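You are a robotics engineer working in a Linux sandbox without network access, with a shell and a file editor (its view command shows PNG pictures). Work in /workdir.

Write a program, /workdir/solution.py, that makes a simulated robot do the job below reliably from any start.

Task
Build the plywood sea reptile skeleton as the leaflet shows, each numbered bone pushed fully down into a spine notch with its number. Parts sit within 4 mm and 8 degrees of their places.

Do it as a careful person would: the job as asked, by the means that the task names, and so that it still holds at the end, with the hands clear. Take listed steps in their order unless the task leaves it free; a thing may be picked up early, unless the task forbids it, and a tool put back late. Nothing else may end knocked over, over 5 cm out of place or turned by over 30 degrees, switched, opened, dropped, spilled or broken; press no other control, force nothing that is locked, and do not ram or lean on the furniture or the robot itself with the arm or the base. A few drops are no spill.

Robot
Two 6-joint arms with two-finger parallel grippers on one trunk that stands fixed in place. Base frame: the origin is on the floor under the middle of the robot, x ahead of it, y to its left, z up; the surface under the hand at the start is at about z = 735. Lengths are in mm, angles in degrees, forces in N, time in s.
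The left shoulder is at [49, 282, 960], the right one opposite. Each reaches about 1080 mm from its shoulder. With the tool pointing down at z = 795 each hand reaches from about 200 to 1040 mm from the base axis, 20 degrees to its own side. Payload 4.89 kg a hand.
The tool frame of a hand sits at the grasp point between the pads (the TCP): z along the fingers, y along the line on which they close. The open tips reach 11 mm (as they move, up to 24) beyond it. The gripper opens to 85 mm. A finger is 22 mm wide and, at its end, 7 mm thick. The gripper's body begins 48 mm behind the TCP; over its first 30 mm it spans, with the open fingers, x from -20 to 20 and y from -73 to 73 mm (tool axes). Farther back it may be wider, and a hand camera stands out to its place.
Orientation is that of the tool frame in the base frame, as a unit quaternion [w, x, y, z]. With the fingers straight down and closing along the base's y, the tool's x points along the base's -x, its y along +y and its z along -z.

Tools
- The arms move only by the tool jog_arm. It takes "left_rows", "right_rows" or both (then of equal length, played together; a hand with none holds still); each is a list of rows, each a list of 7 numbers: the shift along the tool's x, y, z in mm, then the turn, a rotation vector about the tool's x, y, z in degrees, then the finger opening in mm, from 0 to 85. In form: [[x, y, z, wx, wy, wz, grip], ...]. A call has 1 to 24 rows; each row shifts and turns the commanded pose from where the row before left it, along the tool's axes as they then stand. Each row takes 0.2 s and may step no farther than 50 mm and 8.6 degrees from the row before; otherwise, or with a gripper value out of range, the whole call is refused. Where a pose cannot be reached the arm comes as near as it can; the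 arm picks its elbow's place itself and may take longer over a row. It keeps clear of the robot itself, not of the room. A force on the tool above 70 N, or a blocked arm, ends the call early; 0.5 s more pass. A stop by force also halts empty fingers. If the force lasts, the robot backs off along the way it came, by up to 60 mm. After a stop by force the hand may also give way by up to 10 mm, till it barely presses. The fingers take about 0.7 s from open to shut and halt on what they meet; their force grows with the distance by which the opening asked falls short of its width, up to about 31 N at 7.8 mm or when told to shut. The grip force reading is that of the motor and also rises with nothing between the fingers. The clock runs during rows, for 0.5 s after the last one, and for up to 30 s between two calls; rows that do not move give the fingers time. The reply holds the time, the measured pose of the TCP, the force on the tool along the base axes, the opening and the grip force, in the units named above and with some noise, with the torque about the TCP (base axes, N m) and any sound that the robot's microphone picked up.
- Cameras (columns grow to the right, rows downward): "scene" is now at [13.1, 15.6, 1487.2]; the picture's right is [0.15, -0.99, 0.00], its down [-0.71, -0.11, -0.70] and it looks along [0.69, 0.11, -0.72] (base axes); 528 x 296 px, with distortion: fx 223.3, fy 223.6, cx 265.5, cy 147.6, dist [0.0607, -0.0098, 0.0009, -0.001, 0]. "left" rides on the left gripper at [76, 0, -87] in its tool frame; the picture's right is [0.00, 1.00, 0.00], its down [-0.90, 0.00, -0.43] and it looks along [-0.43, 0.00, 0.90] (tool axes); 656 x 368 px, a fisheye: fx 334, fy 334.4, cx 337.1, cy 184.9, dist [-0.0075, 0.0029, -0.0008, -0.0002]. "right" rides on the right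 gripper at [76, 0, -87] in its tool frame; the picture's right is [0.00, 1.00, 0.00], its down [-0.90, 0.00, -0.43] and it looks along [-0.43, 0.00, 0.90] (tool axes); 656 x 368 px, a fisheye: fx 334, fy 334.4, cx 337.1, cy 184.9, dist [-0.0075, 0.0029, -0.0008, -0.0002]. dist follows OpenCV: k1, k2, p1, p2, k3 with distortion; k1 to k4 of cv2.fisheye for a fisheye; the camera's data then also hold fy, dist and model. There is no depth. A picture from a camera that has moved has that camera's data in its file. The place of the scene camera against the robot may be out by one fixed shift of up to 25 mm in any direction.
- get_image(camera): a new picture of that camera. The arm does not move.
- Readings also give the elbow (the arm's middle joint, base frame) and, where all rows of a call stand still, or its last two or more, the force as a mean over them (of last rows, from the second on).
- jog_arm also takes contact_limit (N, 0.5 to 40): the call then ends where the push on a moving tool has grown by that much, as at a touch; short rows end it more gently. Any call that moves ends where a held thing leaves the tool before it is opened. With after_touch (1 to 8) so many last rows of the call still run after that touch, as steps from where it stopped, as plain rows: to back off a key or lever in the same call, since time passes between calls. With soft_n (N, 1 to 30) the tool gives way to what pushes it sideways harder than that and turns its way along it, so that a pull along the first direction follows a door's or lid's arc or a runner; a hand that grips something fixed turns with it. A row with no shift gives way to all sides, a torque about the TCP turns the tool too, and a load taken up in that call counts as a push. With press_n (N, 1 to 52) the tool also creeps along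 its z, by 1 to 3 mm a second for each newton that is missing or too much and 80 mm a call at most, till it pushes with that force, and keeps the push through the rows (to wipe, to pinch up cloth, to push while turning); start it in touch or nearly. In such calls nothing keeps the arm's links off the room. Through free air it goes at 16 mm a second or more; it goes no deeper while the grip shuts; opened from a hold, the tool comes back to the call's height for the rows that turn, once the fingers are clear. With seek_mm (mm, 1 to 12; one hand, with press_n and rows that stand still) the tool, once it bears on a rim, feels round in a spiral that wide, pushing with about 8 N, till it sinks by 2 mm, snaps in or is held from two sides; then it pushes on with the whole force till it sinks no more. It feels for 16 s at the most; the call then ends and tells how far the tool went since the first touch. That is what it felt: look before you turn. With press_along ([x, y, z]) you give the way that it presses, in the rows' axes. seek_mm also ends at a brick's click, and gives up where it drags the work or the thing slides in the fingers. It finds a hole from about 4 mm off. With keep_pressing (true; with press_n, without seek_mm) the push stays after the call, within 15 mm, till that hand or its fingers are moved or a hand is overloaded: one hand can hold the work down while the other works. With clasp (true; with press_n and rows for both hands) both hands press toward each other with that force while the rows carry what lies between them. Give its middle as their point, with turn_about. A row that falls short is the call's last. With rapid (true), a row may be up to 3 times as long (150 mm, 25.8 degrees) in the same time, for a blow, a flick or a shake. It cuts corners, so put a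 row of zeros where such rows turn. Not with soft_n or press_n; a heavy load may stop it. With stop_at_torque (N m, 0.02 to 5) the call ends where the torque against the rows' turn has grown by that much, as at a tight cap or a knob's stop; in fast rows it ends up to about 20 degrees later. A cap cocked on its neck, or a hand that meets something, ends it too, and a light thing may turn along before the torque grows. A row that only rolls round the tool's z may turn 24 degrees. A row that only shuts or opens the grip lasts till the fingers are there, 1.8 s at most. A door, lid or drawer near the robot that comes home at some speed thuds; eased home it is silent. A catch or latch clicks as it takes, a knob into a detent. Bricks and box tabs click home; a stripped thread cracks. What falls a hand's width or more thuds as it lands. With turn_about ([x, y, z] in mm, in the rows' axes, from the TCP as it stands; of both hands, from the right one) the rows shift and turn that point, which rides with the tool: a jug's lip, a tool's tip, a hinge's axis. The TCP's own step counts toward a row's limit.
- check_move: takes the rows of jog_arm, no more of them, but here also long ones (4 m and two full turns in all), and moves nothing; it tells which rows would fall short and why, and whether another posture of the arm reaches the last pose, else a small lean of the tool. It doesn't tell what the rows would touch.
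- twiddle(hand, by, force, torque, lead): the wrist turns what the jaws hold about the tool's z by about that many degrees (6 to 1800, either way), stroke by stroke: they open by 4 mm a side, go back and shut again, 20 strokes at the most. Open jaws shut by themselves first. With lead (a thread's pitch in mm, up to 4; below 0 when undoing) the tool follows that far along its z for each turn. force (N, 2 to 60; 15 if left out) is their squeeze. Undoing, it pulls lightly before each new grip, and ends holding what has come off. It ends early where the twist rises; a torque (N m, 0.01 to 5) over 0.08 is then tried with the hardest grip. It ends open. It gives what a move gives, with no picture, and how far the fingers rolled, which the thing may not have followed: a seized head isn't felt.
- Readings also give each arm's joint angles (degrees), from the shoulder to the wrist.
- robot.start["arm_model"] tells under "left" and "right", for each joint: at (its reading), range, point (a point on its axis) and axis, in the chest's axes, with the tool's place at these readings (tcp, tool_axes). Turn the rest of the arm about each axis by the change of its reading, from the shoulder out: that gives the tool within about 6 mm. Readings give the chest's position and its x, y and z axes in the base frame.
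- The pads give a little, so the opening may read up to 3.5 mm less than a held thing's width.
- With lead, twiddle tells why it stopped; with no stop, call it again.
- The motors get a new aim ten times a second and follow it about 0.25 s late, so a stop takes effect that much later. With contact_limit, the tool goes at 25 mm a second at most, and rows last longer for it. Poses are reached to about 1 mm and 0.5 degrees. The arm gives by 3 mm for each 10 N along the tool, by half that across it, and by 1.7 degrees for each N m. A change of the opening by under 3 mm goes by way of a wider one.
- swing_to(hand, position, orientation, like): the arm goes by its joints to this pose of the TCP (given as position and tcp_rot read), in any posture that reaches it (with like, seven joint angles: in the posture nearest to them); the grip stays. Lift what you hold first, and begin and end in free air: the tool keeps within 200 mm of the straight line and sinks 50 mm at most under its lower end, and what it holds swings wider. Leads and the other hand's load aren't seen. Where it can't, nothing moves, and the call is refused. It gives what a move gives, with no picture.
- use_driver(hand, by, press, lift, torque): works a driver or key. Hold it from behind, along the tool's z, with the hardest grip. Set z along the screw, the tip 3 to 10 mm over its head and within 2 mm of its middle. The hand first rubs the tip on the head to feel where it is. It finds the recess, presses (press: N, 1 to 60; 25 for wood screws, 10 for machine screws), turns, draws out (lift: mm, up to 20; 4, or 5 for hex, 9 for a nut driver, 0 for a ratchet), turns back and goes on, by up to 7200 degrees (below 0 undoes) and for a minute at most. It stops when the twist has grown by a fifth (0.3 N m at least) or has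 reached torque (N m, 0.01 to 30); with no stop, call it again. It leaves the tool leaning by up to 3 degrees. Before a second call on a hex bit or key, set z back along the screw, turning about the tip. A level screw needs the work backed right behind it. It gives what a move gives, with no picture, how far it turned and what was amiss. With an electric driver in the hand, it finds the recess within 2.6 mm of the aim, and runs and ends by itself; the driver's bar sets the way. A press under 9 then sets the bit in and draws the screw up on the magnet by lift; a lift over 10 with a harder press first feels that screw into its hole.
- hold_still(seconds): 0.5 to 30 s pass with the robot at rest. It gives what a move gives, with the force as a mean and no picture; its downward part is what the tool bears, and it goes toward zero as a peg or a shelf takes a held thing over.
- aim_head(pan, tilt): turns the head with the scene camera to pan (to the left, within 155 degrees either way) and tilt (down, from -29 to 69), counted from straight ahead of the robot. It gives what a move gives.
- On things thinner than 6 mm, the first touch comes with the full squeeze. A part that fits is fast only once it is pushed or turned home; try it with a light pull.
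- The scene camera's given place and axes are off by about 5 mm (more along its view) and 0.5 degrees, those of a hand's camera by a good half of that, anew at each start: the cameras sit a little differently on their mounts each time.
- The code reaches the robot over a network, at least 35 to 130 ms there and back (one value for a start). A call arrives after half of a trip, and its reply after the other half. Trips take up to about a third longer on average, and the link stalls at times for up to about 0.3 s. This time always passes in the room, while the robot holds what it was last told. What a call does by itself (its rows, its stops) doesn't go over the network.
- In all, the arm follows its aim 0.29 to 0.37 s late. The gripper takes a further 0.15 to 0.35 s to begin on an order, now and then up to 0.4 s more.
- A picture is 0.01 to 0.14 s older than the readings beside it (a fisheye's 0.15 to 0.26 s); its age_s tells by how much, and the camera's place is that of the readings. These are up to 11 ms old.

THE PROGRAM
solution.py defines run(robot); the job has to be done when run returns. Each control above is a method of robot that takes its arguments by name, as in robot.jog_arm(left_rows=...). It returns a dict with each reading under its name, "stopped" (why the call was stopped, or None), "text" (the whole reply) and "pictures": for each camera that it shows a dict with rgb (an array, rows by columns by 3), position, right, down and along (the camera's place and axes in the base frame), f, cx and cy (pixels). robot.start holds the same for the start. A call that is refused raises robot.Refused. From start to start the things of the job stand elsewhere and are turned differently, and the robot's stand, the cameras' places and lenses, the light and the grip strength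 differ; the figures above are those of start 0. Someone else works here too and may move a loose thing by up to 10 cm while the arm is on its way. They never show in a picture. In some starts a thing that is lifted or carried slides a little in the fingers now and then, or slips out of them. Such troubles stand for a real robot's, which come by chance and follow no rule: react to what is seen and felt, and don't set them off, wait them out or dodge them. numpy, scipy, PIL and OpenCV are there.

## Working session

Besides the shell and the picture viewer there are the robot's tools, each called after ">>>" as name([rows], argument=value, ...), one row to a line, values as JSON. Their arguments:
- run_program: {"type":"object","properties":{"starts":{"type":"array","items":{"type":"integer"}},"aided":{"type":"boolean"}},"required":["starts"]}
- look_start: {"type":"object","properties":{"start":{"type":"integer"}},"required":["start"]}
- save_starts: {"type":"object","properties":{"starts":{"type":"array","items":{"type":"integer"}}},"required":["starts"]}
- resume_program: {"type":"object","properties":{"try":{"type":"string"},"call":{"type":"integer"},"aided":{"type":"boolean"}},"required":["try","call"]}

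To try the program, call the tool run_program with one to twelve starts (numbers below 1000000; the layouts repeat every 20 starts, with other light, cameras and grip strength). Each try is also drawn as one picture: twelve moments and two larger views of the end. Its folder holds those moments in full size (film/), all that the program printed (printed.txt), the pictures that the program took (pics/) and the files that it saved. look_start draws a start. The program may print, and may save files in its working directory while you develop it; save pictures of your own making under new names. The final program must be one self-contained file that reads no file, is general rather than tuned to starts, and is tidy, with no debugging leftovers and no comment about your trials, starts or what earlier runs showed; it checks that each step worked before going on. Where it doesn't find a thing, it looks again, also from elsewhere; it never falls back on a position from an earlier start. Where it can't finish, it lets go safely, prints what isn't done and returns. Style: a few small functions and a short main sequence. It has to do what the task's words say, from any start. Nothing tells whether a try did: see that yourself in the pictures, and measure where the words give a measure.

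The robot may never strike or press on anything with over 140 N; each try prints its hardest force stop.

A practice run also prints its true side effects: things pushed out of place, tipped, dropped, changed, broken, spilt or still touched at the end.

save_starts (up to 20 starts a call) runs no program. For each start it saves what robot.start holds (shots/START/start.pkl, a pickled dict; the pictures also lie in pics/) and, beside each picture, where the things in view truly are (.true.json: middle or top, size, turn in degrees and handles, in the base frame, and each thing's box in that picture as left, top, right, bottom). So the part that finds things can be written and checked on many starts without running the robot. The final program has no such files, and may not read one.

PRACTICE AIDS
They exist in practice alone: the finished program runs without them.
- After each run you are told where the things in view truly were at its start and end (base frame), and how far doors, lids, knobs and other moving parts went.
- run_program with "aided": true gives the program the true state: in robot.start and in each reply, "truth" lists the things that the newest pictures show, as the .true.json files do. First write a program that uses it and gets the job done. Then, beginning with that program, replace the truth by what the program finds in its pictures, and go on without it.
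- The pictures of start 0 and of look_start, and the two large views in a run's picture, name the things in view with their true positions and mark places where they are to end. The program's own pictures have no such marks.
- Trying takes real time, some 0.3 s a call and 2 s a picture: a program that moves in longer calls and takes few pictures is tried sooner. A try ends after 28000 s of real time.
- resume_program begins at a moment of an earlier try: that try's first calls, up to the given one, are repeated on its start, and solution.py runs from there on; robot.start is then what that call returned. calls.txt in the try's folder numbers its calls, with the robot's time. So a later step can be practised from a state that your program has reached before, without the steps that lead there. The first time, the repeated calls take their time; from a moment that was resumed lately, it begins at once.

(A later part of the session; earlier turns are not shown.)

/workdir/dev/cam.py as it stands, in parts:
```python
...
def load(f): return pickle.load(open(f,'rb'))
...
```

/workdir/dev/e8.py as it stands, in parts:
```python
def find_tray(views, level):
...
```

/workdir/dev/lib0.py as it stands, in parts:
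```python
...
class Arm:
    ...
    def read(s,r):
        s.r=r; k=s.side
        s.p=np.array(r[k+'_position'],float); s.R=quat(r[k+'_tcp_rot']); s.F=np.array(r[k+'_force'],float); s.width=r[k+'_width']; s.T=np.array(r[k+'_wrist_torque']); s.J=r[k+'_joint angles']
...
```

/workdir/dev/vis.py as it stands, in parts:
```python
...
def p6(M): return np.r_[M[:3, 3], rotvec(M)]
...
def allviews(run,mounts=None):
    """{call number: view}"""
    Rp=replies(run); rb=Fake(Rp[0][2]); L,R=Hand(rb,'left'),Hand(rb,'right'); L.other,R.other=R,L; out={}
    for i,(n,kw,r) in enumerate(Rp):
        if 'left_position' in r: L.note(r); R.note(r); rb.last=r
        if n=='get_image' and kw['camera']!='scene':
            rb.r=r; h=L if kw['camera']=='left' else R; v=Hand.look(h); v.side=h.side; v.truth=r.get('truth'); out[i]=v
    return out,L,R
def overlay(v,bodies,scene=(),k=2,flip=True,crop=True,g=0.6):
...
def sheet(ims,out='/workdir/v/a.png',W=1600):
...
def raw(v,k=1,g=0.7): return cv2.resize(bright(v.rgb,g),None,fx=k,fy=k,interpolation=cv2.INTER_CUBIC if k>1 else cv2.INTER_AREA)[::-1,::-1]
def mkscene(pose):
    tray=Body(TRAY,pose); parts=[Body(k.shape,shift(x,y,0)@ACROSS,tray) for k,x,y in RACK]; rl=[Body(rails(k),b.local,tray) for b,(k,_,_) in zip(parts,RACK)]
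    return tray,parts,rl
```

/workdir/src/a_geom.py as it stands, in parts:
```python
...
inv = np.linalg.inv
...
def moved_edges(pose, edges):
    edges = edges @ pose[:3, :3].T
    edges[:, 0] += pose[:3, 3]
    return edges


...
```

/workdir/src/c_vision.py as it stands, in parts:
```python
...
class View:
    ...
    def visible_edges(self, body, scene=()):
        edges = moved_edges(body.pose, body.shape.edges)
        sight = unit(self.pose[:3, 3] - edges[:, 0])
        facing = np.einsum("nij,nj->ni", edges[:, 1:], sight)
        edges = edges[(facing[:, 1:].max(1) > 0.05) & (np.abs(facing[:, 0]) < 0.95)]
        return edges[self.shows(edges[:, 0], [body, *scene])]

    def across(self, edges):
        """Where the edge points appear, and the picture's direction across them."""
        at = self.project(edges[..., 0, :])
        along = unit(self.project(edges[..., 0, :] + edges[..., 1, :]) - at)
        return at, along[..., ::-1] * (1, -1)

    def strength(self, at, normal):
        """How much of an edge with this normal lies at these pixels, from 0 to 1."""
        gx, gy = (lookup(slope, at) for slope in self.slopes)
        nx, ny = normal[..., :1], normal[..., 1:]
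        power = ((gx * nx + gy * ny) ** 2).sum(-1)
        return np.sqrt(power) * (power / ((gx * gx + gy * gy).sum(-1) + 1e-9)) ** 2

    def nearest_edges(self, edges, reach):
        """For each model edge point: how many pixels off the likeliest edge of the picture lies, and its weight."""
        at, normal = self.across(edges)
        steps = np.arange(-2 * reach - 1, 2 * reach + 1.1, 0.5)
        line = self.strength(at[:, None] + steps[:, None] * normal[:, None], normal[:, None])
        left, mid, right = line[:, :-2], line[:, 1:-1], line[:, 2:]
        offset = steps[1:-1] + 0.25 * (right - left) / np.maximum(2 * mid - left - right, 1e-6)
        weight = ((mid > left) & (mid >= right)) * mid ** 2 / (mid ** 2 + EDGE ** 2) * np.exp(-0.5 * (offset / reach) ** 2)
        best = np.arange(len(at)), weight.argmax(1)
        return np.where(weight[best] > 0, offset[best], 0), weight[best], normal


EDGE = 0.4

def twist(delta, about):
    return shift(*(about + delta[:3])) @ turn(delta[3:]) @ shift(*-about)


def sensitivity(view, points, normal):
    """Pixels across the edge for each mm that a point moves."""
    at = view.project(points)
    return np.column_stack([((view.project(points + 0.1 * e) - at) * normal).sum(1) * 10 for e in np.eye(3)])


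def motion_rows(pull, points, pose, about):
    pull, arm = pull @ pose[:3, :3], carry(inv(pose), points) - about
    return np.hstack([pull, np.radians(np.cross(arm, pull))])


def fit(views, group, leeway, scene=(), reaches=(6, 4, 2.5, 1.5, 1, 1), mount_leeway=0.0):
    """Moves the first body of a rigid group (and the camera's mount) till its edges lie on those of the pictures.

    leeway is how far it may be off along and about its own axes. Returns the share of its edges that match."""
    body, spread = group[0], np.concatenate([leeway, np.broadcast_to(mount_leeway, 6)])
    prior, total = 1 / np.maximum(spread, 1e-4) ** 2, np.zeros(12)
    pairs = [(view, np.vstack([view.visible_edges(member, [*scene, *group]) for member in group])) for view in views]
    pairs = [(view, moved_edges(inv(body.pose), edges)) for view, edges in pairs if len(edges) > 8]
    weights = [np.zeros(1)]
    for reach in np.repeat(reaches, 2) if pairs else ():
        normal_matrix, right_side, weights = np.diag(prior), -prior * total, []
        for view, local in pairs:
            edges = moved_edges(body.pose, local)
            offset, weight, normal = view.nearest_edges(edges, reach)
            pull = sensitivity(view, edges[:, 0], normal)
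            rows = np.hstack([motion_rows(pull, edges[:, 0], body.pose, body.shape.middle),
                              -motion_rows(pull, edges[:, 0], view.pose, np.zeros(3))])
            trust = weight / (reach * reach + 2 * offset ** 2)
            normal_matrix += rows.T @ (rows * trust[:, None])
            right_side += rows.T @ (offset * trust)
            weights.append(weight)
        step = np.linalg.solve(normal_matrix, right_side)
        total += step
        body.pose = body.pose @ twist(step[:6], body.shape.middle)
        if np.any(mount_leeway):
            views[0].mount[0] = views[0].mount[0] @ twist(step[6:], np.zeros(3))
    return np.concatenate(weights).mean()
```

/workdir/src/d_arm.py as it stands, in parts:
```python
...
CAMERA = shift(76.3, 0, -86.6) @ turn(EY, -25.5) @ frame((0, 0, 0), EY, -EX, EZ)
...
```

```bash
cd /workdir && cat dev/e8.py dev/rec.py dev/vis.py; ls runs dev
```

```text
def find_tray(views, level):
    cell = 5.0
    x, y = np.meshgrid(np.arange(100, 1200, cell), np.arange(-800, 800, cell), indexing="ij")
    points = np.column_stack([x.ravel(), y.ravel(), np.full(x.size, level)])
    votes = np.zeros(len(points))
    for view in views:
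        r, g, b = lookup(view.rgb.astype(np.float32) + 8, view.project(points)).T
        votes += view.shows(points) * np.where((g > 1.04 * r) & (b < 1.2 * g), 1, -1)
    votes, best = np.sign(votes).reshape(x.shape).astype(np.float32), (-1, None)
    for yaw in np.arange(-30, 30.1, 1.0):
        stencil = np.zeros((201, 201), np.float32)
        for grow, value in ((40, -1), (0, 1)):
            ring = carry(turn(EZ, yaw), FELT + grow * np.sign(FELT) * (1, 1, 0) + (125, 0, 0))
            cv2.fillPoly(stencil, [np.round((ring[:, 1::-1] / cell + 100) * 16).astype(np.int32)], value, shift=4)
        score = cv2.filter2D(votes, -1, stencil, borderType=cv2.BORDER_CONSTANT) / np.abs(stencil).sum()
        k = score.argmax()
        best = max(best, (score.flat[k], shift(*points[k]) @ turn(EZ, yaw) @ shift(x=125)), key=lambda pair: pair[0])
    return best

SURVEY=[(-130,330,0,15,300),(-70,330,0,45,280),(-130,330,60,35,280),(-130,250,-90,25,280),(-100,100,-45,40,280),(-100,100,0,0,280),(-330,100,-90,20,300),(-330,250,0,-5,300),(-330,150,50,25,300)]
def run(robot):
    L,R=Hand(robot,'left'),Hand(robot,'right'); L.other,R.other=R,L
    park=lambda h: h.move(shift(450,h.sign*430,1060)@DOWN)
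    def over(h,p,z=1060,**k):
        up=h.pose.copy(); up[2,3]=max(z,up[2,3]); ab=p.copy(); ab[2,3]=max(z,p[2,3]); return h.move(up,ab,p,**k)
    V=[]
    for h in (L,R):
        h.move(sight_pose((640,h.sign*230,744),0,12,460)); V.append(h.look())
    sc,pose=find_tray(V,744); log('tray',sc,p6(pose))
    tray=Body(TRAY,pose); parts=[]; rl=[]
    for kind,x,y in RACK:
        b=Body(kind.shape,shift(x,y,0)@ACROSS,tray); b.kind=kind; parts.append(b); rl.append(Body(rails(kind),b.local,tray))
    scene=[tray]+rl+parts
    log(fit(V,scene,[10,10,10,1,1,1]),p6(tray.pose))
    park(R); W=[]; TEST=False
    for h in (L,R):
        U=[]
        for x,y,yaw,tilt,d in SURVEY:
            h.move(sight_pose(carry(tray.pose,(x,h.sign*y,0)),h.sign*yaw,tilt,d)); U.append(h.look())
        log(h.side,fit(U,scene,[5,5,5,.5,.5,.5],mount_leeway=[3,3,3,.5,.5,.5]),p6(tray.pose),p6(inv(CAMERA)@h.mount[0])); W+=U
        park(h)
    t=[t for t in robot.start['truth'] if 'plinth' in t['name']][0]
    pl=Body(PLINTH.shape,shift(*t['centre'])@turn(EZ,t['yaw']%180)@shift(z=-12.5)); pl.kind=PLINTH
    log('plinth',fit(W,[pl],[5,5,5,4,4,3],scene),p6(pl.pose)); scene.append(pl)
    def best(h,p,yaw):
        return min((p,p@FLIP),key=lambda q:abs((heading(q@DOWN.T)-yaw+180)%360-180))
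    def take(h,b,yaw,z=960,lift=30):
        g=inv(b.pose)@best(h,b.pose@b.kind.grip,yaw)
        over(h,b.pose@g@shift(z=-45),z,opening=b.kind.span+16); p=b.pose
        s=fit([h.look()],[b],[3,2,.5,1,1,1.5],scene); log('take',b.kind.name,round(s,2),p6(inv(p)@b.pose))
        h.move(b.pose@g@shift(z=-28)); st=h.move(b.pose@g,contact_limit=8); h.set_opening(0); b.attach(h); b.local=inv(g)
        h.move(shift(z=lift)@h.pose,stride=20); log(' w',h.width,st,h.force)
    def rest(h): h.note(robot.hold_still(seconds=0.5)); return h.force
    def insert(h,b,parent,place,yaw,z=960,test=(),side=False):
        if abs((heading(parent.pose@place@inv(b.local)@DOWN.T)-yaw+180)%360-180)>90: place=place@FLIP
        goal=lambda up=0:parent.pose@shift(z=up)@place@inv(b.local); D=b.kind.depth
        over(h,goal(D+12),z); v=h.look(); p,q=pl.pose,b.pose; U=[v]
        if side:
            o=h.other
            for ya in (25,50): over(o,sight_pose(carry(pl.pose,(0,0,110)),-o.sign*ya,60,290),1000,opening=85); U.append(o.look())
        s1=fit(U,[pl],[2,2,.5,.1,.1,1],scene+[b]); e=''
        if b.kind is SPINE:
            for st in parts[:2]: fit(U,[st],[.2,.5,.3,3,.3,.5],scene); log('  stand top',carry(st.local,(0,0,94)))
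        elif parent is not pl:
            l=parent.local; e=(round(fit(U,[x for x in [parent]+scene if x.sits_on(parent) and x is not parent or 0][::1] and [parent]+[x for x in scene if x.parent is parent] or [parent],[2,.7,.3,.7,.3,.3],scene),2),p6(inv(l)@parent.local))
        s2=fit(U,[b],[.5,2,3,2,1,.7] if b.kind.span>12 else [2,.5,3,.5,1,.5],scene)
        log('insert',b.kind.name,round(s1,2),p6(inv(p)@pl.pose),e,round(s2,2),p6(inv(q)@b.pose))
        rem=lambda:p6(inv(parent.pose@place)@b.pose)
        h.creep(goal(),-EZ,[D+9,D+6,D+4,D+2]); log('  mouth',rem())
        st=h.creep(goal(),-EZ,[D+1,D-3,D/2,0.3][1:],contact_limit=4); log('  down',rem(),bool(st),h.force); h.look()
        for push in test:
            f0=rest(h); h.move(shift(z=-25)@h.pose,contact_limit=push,stride=3); a=rem()[2]; sn=h.robot.hold_still(seconds=0.5); h.note(sn)
            h.move(shift(z=5)@h.pose,contact_limit=6,stride=2); f=rest(h); log('   push',push,a.round(1),'pull',rem()[2].round(1),f,sn['text'][-60:].replace('\n',' ') if 'sound' in sn['text'] else ''); h.move(shift(z=-7)@h.pose,contact_limit=4,stride=2)
        h.set_opening(b.kind.span+12); b.attach(parent); b.local=place; h.move(shift(z=35)@h.pose); v=h.look()
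        s=fit([v],[b],[1,.5,4,3,2,1],scene); log('   seen',round(s,2),p6(inv(place)@b.local))
        if b.kind is not SPINE: b.local=place
        if side: over(o,shift(450,o.sign*430,1060)@DOWN)
    if abs(tray.pose[0,3]-746)<3 and abs(tray.pose[1,3]+34)<3:
        sk=Body(SKULL.shape,shift(530.8,-199.7,744)@turn(EZ,-50)@shift(14,5,0)); sk.kind=SKULL
        log('skull',fit(W,[sk],[4,4,1,1,1,4],scene),p6(sk.pose)); take(R,sk,0,1000,100); R.look()
        R.move(shift(520,-150,950)@DOWN); R.move(shift(520,-60,950)@turn(EX,75)@turn(EZ,0)@DOWN); R.look(); log('tool',p6(R.pose),p6(sk.local))
        c=sk.middle
        for yaw,tilt in ((-90,80),(-90,60),(-60,75),(-90,35),(-120,70)):
            L.move(sight_pose(c,yaw,tilt,160),opening=85); L.look()
        park(L); R.move(shift(500,-250,950)@DOWN); R.move(shift(500,-250,790)@DOWN); R.move(shift(500,-250,760)@DOWN,contact_limit=4); R.set_opening(40); R.move(shift(500,-250,1000)@DOWN); R.move(shift(450,-430,1060)@DOWN,opening=85)
    take(L,pl,-45,930,6); log('lift6',rest(L)); L.move(shift(z=25)@L.pose); log('lift31',rest(L),L.width); p=pl.pose
    log(fit([L.look()],[pl],[3,3,5,3,3,1],scene),p6(inv(p)@pl.pose))
    home=min((tray.pose@shift(-200,0,0)@turn(EZ,a) for a in (90,-90)),key=lambda q:abs(heading(q@inv(pl.local)@DOWN.T)+20))
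    L.move(shift(z=35)@home@inv(pl.local)); L.move(shift(z=-3)@home@inv(pl.local),contact_limit=10); L.set_opening(34); pl.attach(None); pl.pose=tray.pose@shift(-200,0,0)@ACROSS
    L.move(shift(z=100)@L.pose); U=[]
    for yaw in (0,-90): L.move(sight_pose(pl.middle,yaw,25,230),opening=85); U.append(L.look())
    log('plinth',fit(U,[pl],[5,5,2,1,1,3],scene),p6(inv(tray.pose)@pl.pose))
    for b,x in zip(parts[:2],SOCKETS):
        take(L,b,0,lift=115); insert(L,b,pl,shift(x,0,13)@ACROSS,-90,1000,test=(15,28,40) if x<0 and TEST else ())
    sp=parts[-1]; take(L,sp,-90,900,100); insert(L,sp,pl,shift(z=101),-90,910,side=True)
    for yaw in (0,40): over(L,sight_pose(carry(sp.pose,(20,0,0)),yaw,50,260),980,opening=85); U.append(L.look())
    log('spine',fit(U[-2:],[sp],[3,1,3,2,1,.5],scene),p6(sp.local))
    free=list(NOTCHES); last=L
    for n in (5,6,3,4,2,7,1):
        for b in [b for b in parts if b.kind is BONES[n]]:
            h=L if b.local[1,3]>0 else R
            if h is not last: over(last,shift(450,last.sign*430,1060)@DOWN); last=h
            N=max([N for N in free if N[0]==n],key=lambda N:N[1]*h.sign); free.remove(N)
            take(h,b,0,980,100); insert(h,b,sp,shift(N[1],0,N[2]-b.kind.seat)@ACROSS,-90*h.sign,1040,test=(8,20) if n==6 and TEST else ())
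    if last is L: over(L,shift(450,430,1060)@DOWN)
    over(R,shift(450,-430,1060)@DOWN); over(L,shift(450,430,1060)@DOWN)
    for x,ya in ((100,0),(-100,0),(0,0),(0,-45)): over(L,sight_pose(carry(sp.pose,(x,0,0)),ya,55,260),1040,opening=85); L.look()
    park(L)


# ======================= dev only
import pickle as _pk, time as _time
np.set_printoptions(suppress=True, precision=2, linewidth=200)
_LOG = [None]
def log(*a):
    if _LOG[0] is None: _LOG[0] = open('log.txt', 'w')
    print(f'[{_REC.n:3d} {_REC.t:5.0f}]', *a, file=_LOG[0], flush=True)
def p6(M): return np.r_[M[:3, 3], rotvec(M)]
class _Rec:
    n = 0; t = 0; truth = None
    def bind(s, robot):
        s.robot, s.start, s.Refused, s.f = robot, robot.start, robot.Refused, open('replies.pkl', 'wb')
        s.keep('start', {}, robot.start); return s
    def keep(s, name, kw, r):
        s.t = r.get('time', s.t); s.truth = r.get('truth', s.truth)
        q = dict(r); q['pictures'] = {k: dict(P, rgb=cv2.imencode('.jpg', np.asarray(P['rgb']), [1, 97, cv2.IMWRITE_JPEG_SAMPLING_FACTOR, cv2.IMWRITE_JPEG_SAMPLING_FACTOR_444])[1]) for k, P in (r.get('pictures') or {}).items()}
        _pk.dump((name, kw, q), s.f); s.f.flush()
    def __getattr__(s, name):
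        def call(*a, **kw):
            r = getattr(s.robot, name)(*a, **kw); s.n += 1; s.keep(name, kw, r)
            if r.get('stopped') and 'as much as was asked' not in r['stopped']: log('STOP', r['stopped'][:150])
            return r
        return call
_REC = _Rec()
_run = run
def run(robot):
    try: _run(_REC.bind(robot))
    except Exception:
        import traceback; log(traceback.format_exc()); print(traceback.format_exc()[-600:])
import sys,pickle,time,glob,json,os; sys.path.insert(0,'/workdir/dev')
from cam import save,bright,grid,load
for f_ in sorted(glob.glob('/workdir/src/*.py')): exec(compile(open(f_).read(),f_,'exec'))
np.set_printoptions(suppress=True,precision=2,linewidth=190)
def p6(M): return np.r_[M[:3, 3], rotvec(M)]
def replies(run):
    f=open(f'/workdir/runs/{run}/replies.pkl','rb'); out=[]
    while True:
        try: n,kw,r=pickle.load(f)
        except EOFError: return out
        for P in r['pictures'].values(): P['rgb']=cv2.imdecode(P['rgb'],1)
        out.append((n,kw,r))
class Fake:
    def __init__(s,start): s.start=s.last=start
    def get_image(s,camera): return s.r
    def hold_still(s,seconds): return s.last
def allviews(run,mounts=None):
    """{call number: view}"""
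    Rp=replies(run); rb=Fake(Rp[0][2]); L,R=Hand(rb,'left'),Hand(rb,'right'); L.other,R.other=R,L; out={}
    for i,(n,kw,r) in enumerate(Rp):
        if 'left_position' in r: L.note(r); R.note(r); rb.last=r
        if n=='get_image' and kw['camera']!='scene':
            rb.r=r; h=L if kw['camera']=='left' else R; v=Hand.look(h); v.side=h.side; v.truth=r.get('truth'); out[i]=v
    return out,L,R
def overlay(v,bodies,scene=(),k=2,flip=True,crop=True,g=0.6):
    im=cv2.resize(bright(v.rgb,g),None,fx=k,fy=k,interpolation=cv2.INTER_CUBIC); A=[]
    for b in bodies:
        e=v.visible_edges(b,list(scene)+list(bodies))
        if len(e)==0: continue
        o,w,n=v.nearest_edges(e,1.0); at=(v.project(e[:,0])+0.5)*k-0.5; A.append(at)
        for p,ww in zip(at,w): cv2.circle(im,tuple(int(x) for x in np.round(p)),0 if k<3 else 1,(0,255,0) if ww>0.3 else (255,0,0),-1)
    if crop and A:
        A=np.vstack(A); l=np.maximum(A.min(0)-15*k,0).astype(int); h=(A.max(0)+15*k).astype(int); im=im[l[1]:h[1],l[0]:h[0]]
    return im[::-1,::-1] if flip else im
def sheet(ims,out='/workdir/v/a.png',W=1600):
    rows=[];cur=[];w=0
    for im in ims:
        im=im[:,:W]
        if w+im.shape[1]>W and cur: rows.append(cur);cur=[];w=0
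        cur.append(im);w+=im.shape[1]
    rows.append(cur); out_=[]
    for r in rows:
        H=max(i.shape[0] for i in r); x=np.hstack([np.pad(i,((0,H-i.shape[0]),(0,0),(0,0))) for i in r]); out_.append(np.pad(x,((0,0),(0,W-x.shape[1]),(0,0))))
    save(out,np.vstack(out_))
def rect(v,o,a,b,ar,br,res):
    u=np.arange(ar[0],ar[1],res); w=np.arange(br[0],br[1],res)
    X=np.asarray(o,float)+u[None,:,None]*np.asarray(a,float)+w[:,None,None]*np.asarray(b,float)
    m=v.project(X).astype(np.float32)
    return cv2.remap(v.rgb,m[...,0],m[...,1],cv2.INTER_CUBIC)
def hit(v,uv,z):
    from cam import rays
    P=dict(v.data); M=v.pose; P.update(position=M[:3,3],right=M[:3,0],down=M[:3,1],along=M[:3,2]); d=rays(P,uv)
    return M[:3,3]+d*((z-M[2,3])/d[...,2])[...,None]
def raw(v,k=1,g=0.7): return cv2.resize(bright(v.rgb,g),None,fx=k,fy=k,interpolation=cv2.INTER_CUBIC if k>1 else cv2.INTER_AREA)[::-1,::-1]
def mkscene(pose):
    tray=Body(TRAY,pose); parts=[Body(k.shape,shift(x,y,0)@ACROSS,tray) for k,x,y in RACK]; rl=[Body(rails(k),b.local,tray) for b,(k,_,_) in zip(parts,RACK)]
    return tray,parts,rl
dev:
cal3.pkl
cam.py
e1.py
e2.py
e3.py
e4.py
e5.py
e6.py
e7.py
e8.py
lib0.py
m0.py
rec.py
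t1.py
t10.py
t11.py
t12.py
t13.py
t2.py
t3.py
t4.py
t5.py
t6.py
t7.py
t8.py
t9.py
vis.py

runs:
002_start1
003_start16
004_start16
005_start16
006_start0
006_start3
006_start5
006_start9
007_start0
007_start22
007_start27
007_start31
007_start34
007_start38
007_start5
008_start3
009_start27
009_start3
009_start38
009_start9
010_start3
010_start9
011_start27
011_start3
011_start38
011_start9
012_start27
012_start3
012_start34
```

View /workdir/start0/pics/000_scene.png

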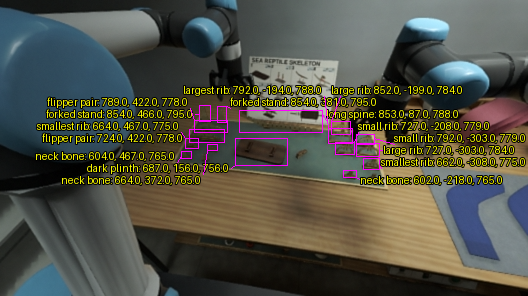

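```bash
cd /workdir && cat runs/012_start3/log.txt | head -40; ls runs/012_start3 | head -20; cat > dev/t14.py <<'E'
from vis import *
V,L,R=allviews('012_start3')
ks=[k for k in V if 62<k<95]; print(ks,[V[k].side for k in ks])
ims=[]
for k in ks[:7]:
    im=raw(V[k],2); H,W=im.shape[:2]; ims.append(im[H//2-260:H//2+260,W//2-266:W//2+266])
sheet(ims[1:7])
E
python3 dev/t14.py
```

```text
[  6     6] tray 0.5511191 [745. -40. 744.   0.   0.   0.]
[  6     6] 0.4752754821202194 [745.61 -33.98 743.35  -0.08   0.14   0.08]
[ 34    48] left 0.6899999828142419 [746.12 -33.55 743.92   0.09  -0.08   0.44] [-0.41  2.28  2.04 -0.04  0.07 -0.33]
[ 62    90] right 0.7033106568480423 [745.74 -33.41 744.52  -0.01   0.02   0.48] [-0.14 -1.58 -5.41  0.19 -0.05  0.01]
[ 63    97] plinth 0.7745557837886957 [617.51  -8.99 743.64   0.34   0.17  52.73]
[ 63    97] skull 0.7500516989396226 [ 542.62 -206.33  743.93   -0.43    1.06  -49.83]
[ 66   104] take skull 0.85 [ 0.13 -0.01  0.64  0.24  0.51 -0.17]
[ 70   110]  w 12.4 None [ 0.7 -0.6  0. ]
[ 76   118] tool [519.2  -61.4  950.1   -0.48 142.91 109.3 ] [   2.    0.   30.   -0. -180.   -0.]
[101   155] take plinth 0.67 [-0.17 -1.1  -0.4   0.62  0.2   0.03]
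[105   161]  w 18.4 None [ 0.1  1.4 -3.8]
[106   162] lift6 [ 0.2 -0.1 -3.6]
[108   164] lift31 [ 0.   1.  -3.7] 18.4
[110   165] 0.6605921127317929 [ 0.16  0.92 -0.26 -0.02 -0.29 -0.21]
[120   179] plinth 0.7873796362944111 [-199.59   -0.5    -0.8     1.33    1.03   90.16]
[123   185] take stand 0.75 [-0.39 -0.58 -0.09 -0.08  0.24 -0.37]
[127   191]  w 22.1 None [0.4 0.4 0.5]
[130   196] insert stand 0.74 [ 0.08 -0.23  0.86 -0.02  0.05 -0.1 ]  0.71 [ 0.13 -0.62 -3.15  0.32  0.03  0.52]
[134   200]   mouth [-0.57  0.44 13.86  0.2  -0.02 -0.2 ]
[137   203]   down [-0.21  0.36  5.76  0.11 -0.1   0.45] True [-0.3  0.3  0.5]
[143   208]    seen 0.65 [-0.47 -0.05 -0.78  0.33 -1.34  0.08]
[146   213] take stand 0.8 [-0.28 -0.34 -0.19  0.16  0.23 -0.25]
[150   219]  w 22.1 None [ 0.3 -0.2 -0.3]
[153   224] insert stand 0.63 [-1.07  0.08 -0.29 -0.01 -0.07  0.01]  0.7 [-0.12 -1.06 -0.97  0.85  0.2   0.05]
[157   228]   mouth [-1.01  0.86 14.31  0.    0.01  0.12]
[160   231]   down [-0.57  0.02  0.22  0.01  0.   -0.37] False [0.7 0.9 1.5]
[166   235]    seen 0.64 [-0.7   0.57 -1.76  0.36 -1.49 -0.04]
[169   239] take spine 0.74 [ 1.27 -0.56  0.01 -0.12 -0.06 -0.05]
[173   246]  w 4.3 None [ 0.4  0.9 -0.1]
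[182   256]   stand top [-54.37   1.19 107.01]
[182   256]   stand top [ 56.38   1.01 106.86]
[182   256] insert spine 0.71 [ 0.8   0.54 -0.82 -0.3   0.24  0.04]  0.69 [ 0.18 -0.35 -0.82 -0.15 -0.11  0.04]
[186   260]   mouth [ 0.45  0.72 16.17 -0.05  0.01  0.07]
[188   263]   down [ 0.44 -0.43  9.19 -0.05  0.01  0.07] True [ 0.7  1.1 -0.6]
[194   268]    seen 0.07 [ 0.29  2.55 -2.44  2.64 -0.35 -0.77]
[201   279] spine 0.1055811913050154 [ 2.93 -0.49 98.66 -0.4  -0.32 -0.62]
[205   289] take rib 5 0.76 [ 0.02 -0.41 -0.32 -0.27  0.09 -0.12]
[209   295]  w 14.7 None [-0.4 -0.6  0.8]
[212   300] insert rib 5 0.62 [ 1.16 -0.45 -0.21 -0.   -0.02  0.28] (np.float64(0.07), array([-0.05, -0.45,  0.  ,  0.02,  0.  , -0.2 ])) 0.89 [ 0.59  0.17  1.95  0.47 -0.13  0.31]
[216   304]   mouth [-0.14 -0.29 25.94 -0.14 -0.21 -0.08]
calls.txt
film
film.png
log.txt
pics
printed.txt
replies.pkl
solution.py
[66, 72, 76, 79, 82, 85, 88, 91] ['right', 'right', 'right', 'left', 'left', 'left', 'left', 'left']
```

View /workdir/v/a.png

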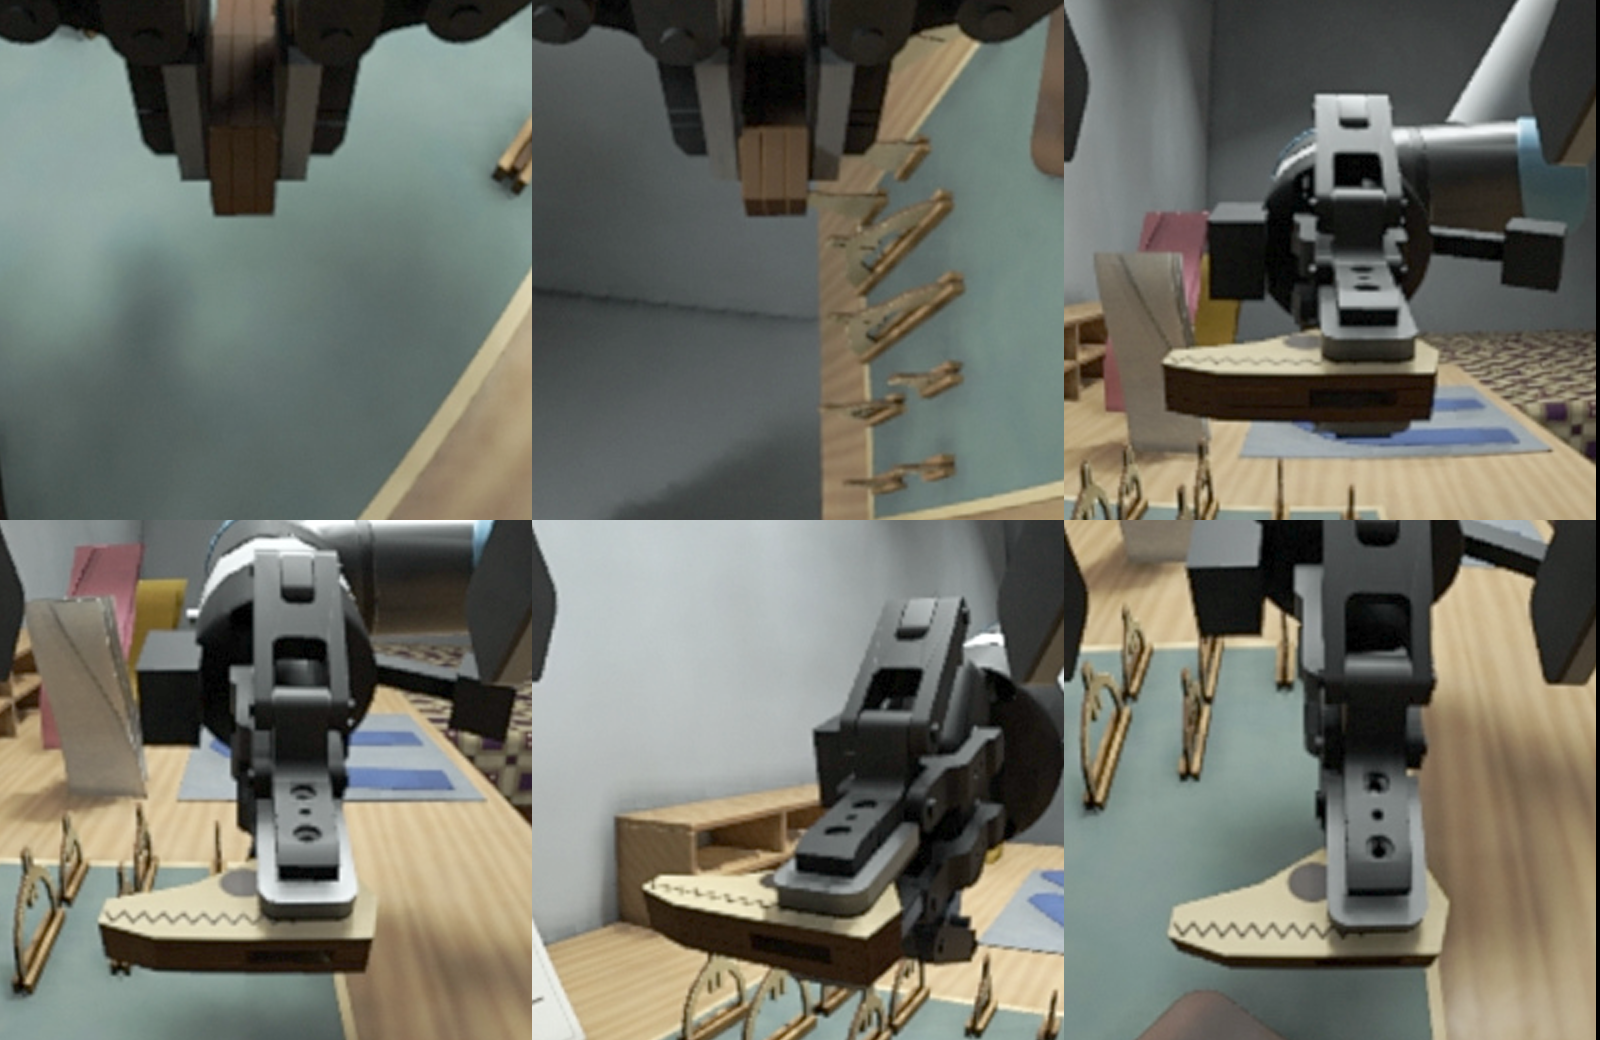

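```bash
cd /workdir && cp src/c_vision.py dev/c_vision_old.py && python3 - <<'E'
s=open('src/c_vision.py').read()
a=s.index('    def nearest_edges'); b=s.index('EDGE = 0.4')
s=s[:a]+'''    def profiles(self, at, normal, reach):
        """The edge strength along the normals through these pixels, at every half pixel up to reach."""
        steps = np.arange(-reach, reach + 0.1, 0.5)
        return self.strength(at[:, None] + steps[:, None] * normal[:, None], normal[:, None])


def peaks(lines):
    """For each sample of the profiles: how clear an edge peaks there (0 to 1), and its offset in pixels."""
    left, mid, right = lines[:, :-2], lines[:, 1:-1], lines[:, 2:]
    clear = ((mid > left) & (mid >= right)) * mid ** 2 / (mid ** 2 + EDGE ** 2)
    between = np.clip((right - left) / np.maximum(2 * mid - left - right, 1e-6), -1, 1) / 2
    return clear, (np.arange(mid.shape[1]) - mid.shape[1] // 2 + between) / 2


def nearest_peaks(lines, reach):
    clear, offset = peaks(lines)
    weight = clear * np.exp(-0.5 * (offset / reach) ** 2)
    best = np.arange(len(lines)), weight.argmax(1)
    return offset[best], weight[best]


def best_step(rows, lines, spread):
    """Random search for the step that puts most edge points on peaks. rows turn a step into pixel offsets."""
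    random = np.random.default_rng(0)
    chosen = random.permutation(len(rows))[:900]
    rows, clear = rows[chosen] * spread, peaks(lines[chosen])[0]
    mean, scatter = np.zeros(len(spread)), np.eye(len(spread))
    for blur in (2.5, 2, 1.7, 1.4, 1.2, 1, 1, 1):
        kernel = np.exp(-0.5 * (np.arange(-12, 13) / 2 / blur) ** 2)
        near = np.max([k * np.roll(clear, j - 12, axis=1) for j, k in enumerate(kernel)], axis=0)
        trials = random.multivariate_normal(mean, scatter, 1200)
        index = np.clip(np.round(2 * trials @ rows.T).astype(int) + near.shape[1] // 2, 0, near.shape[1] - 1)
        score = near[np.arange(len(rows)), index].mean(1) - 0.003 * (trials ** 2).sum(1)
        elite = trials[np.argsort(-score)[:40]]
        mean, scatter = elite[:10].mean(0), 1.5 * np.cov(elite.T) + 1e-3 * np.eye(len(spread))
    return mean * spread


'''+s[b:]
a=s.index('def fit(')
s=s[:a]+'''def fit(views, group, leeway, scene=(), mount_leeway=0.0):
    """Moves the first body of a rigid group (and the camera's mount) till its edges lie on those of the pictures.

    leeway is how far it may be off along and about its own axes. Returns the share of its edges that match."""
    body, spread = group[0], np.maximum(np.concatenate([leeway, np.broadcast_to(mount_leeway, 6)]), 1e-4)
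    total, weight = np.zeros(12), np.zeros(1)
    for stage, reach in enumerate((None, 2, 1.5, 1.2, 1, 1, 1)):
        if stage < 2:
            pairs = [(view, np.vstack([view.visible_edges(member, [*scene, *group]) for member in group])) for view in views]
            pairs = [(view, moved_edges(inv(body.pose), edges)) for view, edges in pairs if len(edges) > 8]
            if not pairs:
                return 0.0
        rows, lines = [], []
        for view, local in pairs:
            edges = moved_edges(body.pose, local)
            at, normal = view.across(edges)
            pull = sensitivity(view, edges[:, 0], normal)
            rows.append(np.hstack([motion_rows(pull, edges[:, 0], body.pose, body.shape.middle),
                                   -motion_rows(pull, edges[:, 0], view.pose, np.zeros(3))]))
            lines.append(view.profiles(at, normal, 4 if reach else 25))
        rows, lines = np.vstack(rows), np.vstack(lines)
        if reach:
            offset, weight = nearest_peaks(lines, reach)
            trust = weight / (reach * reach + 2 * offset ** 2)
            step = np.linalg.solve(np.diag(spread ** -2) + rows.T @ (rows * trust[:, None]),
                                   rows.T @ (offset * trust) - total / spread ** 2)
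        else:
            step = best_step(rows, lines, spread)
        total += step
        body.pose = body.pose @ twist(step[:6], body.shape.middle)
        if np.any(mount_leeway):
            views[0].mount[0] = views[0].mount[0] @ twist(step[6:], np.zeros(3))
    return weight.mean()
'''
open('src/c_vision.py','w').write(s)
s=open('dev/vis.py').read()
s=s.replace("o,w,n=v.nearest_edges(e,1.0);","o,w,n=nearest(v,e,1.0);")
s+='''
def nearest(v,e,reach):
    at,n=v.across(e); o,w=nearest_peaks(v.profiles(at,n,2*reach+2),reach); return o,w,n
'''
open('dev/vis.py','w').write(s)
E
cat > dev/t15.py <<'E'
from vis import *
exec(open('dev/e8.py').read().split('SURVEY')[0])
out={}
for run in ('012_start3','012_start27','012_start34'):
    V,L,R=allviews(run); ks=sorted(V)
    t=time.time(); sc,pose=find_tray([V[ks[0]],V[ks[1]]],744)
    tray,parts,rl=mkscene(pose); scene=[tray]+rl+parts
    print(run,fit([V[ks[0]],V[ks[1]]],scene,[6,6,3,.2,.2,1]),p6(tray.pose),time.time()-t)
    for h,U in ((L,ks[2:11]),(R,ks[11:20])):
        for rep in range(2):
            t=time.time(); s=fit([V[k] for k in U],scene,[3,3,2,.1,.1,.4],mount_leeway=[3,3,4,.3,.3,.3]); print(h.side,round(s,3),p6(tray.pose),p6(inv(CAMERA)@h.mount[0]),round(time.time()-t,1))
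    out[run]=tray.pose,L.mount[0],R.mount[0]
pickle.dump(out,open('dev/cal.pkl','wb'))
E
python3 dev/t15.py
```

```text
012_start3 0.5690351068009317 [741.51 -34.19 742.86   0.02   0.15   0.11] 4.83709716796875
left 0.694 [746.07 -33.6  743.84   0.09  -0.04   0.44] [-0.47  2.26  2.1  -0.04  0.07 -0.33] 5.3
left 0.694 [746.11 -33.56 743.87   0.1   -0.05   0.45] [-0.44  2.26  2.09 -0.05  0.07 -0.33] 5.7
right 0.701 [745.73 -33.39 744.49  -0.     0.02   0.49] [-0.09 -1.6  -5.43  0.19 -0.06  0.01] 5.1
right 0.702 [745.72 -33.4  744.46  -0.01   0.02   0.48] [-0.1  -1.59 -5.42  0.19 -0.06  0.01] 4.9
012_start27 0.5631696981661767 [786.07 -74.49 742.5   -0.08   0.19   0.87] 3.8768396377563477
left 0.645 [785.33 -67.45 743.81   0.08   0.02   0.8 ] [ 4.31 -1.12 -1.43 -0.13  0.29  0.06] 4.6
left 0.644 [785.36 -67.41 743.77   0.09   0.01   0.8 ] [ 4.31 -1.11 -1.42 -0.13  0.29  0.06] 5.0
right 0.675 [784.86 -67.6  744.47   0.04  -0.     0.84] [-4.1  -2.08 -2.49 -0.1   0.04  0.04] 5.0
right 0.675 [784.86 -67.63 744.49   0.04  -0.01   0.84] [-4.17 -2.11 -2.47 -0.1   0.05  0.04] 5.4
012_start34 0.5723453290944317 [754.02 107.53 744.92   0.54  -0.02   0.84] 4.326363563537598
left 0.646 [752.98 107.72 744.5    0.09  -0.03   0.79] [ 1.62 -0.72  2.71  0.24 -0.12  0.07] 4.9
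left 0.646 [752.95 107.69 744.61   0.06  -0.03   0.78] [ 1.63 -0.76  2.7   0.23 -0.12  0.07] 4.7
right 0.71 [752.17 107.71 744.28  -0.02  -0.04   0.75] [ 1.03  0.31 -1.3   0.2  -0.14  0.21] 5.3
right 0.71 [752.18 107.71 744.26  -0.02  -0.04   0.75] [ 1.05  0.32 -1.3   0.2  -0.14  0.21] 5.0
```

```bash
cd /workdir && cat >> dev/vis.py <<'E'
def setup(run):
    V,L,R=allviews(run); pose,L.mount[0],R.mount[0]=pickle.load(open('/workdir/dev/cal.pkl','rb'))[run]
    tray,parts,rl=mkscene(pose); return V,sorted(V),L,R,tray,parts,rl
E
cat > dev/t16.py <<'E'
from vis import *
V,ks,L,R,tray,parts,rl=setup('012_start3'); scene=[tray]+rl+parts
print(ks[:22])
sheet([overlay(V[ks[i]],scene,k=3,crop=False)[100:900,250:1850] for i in (4,)]+[overlay(V[ks[i]],scene,k=3,crop=False)[200:900,250:1850] for i in (14,)])
E
python3 dev/t16.py
```

```text
[3, 6, 10, 13, 16, 19, 22, 25, 28, 31, 34, 38, 41, 44, 47, 50, 53, 56, 59, 62, 66, 72]
```

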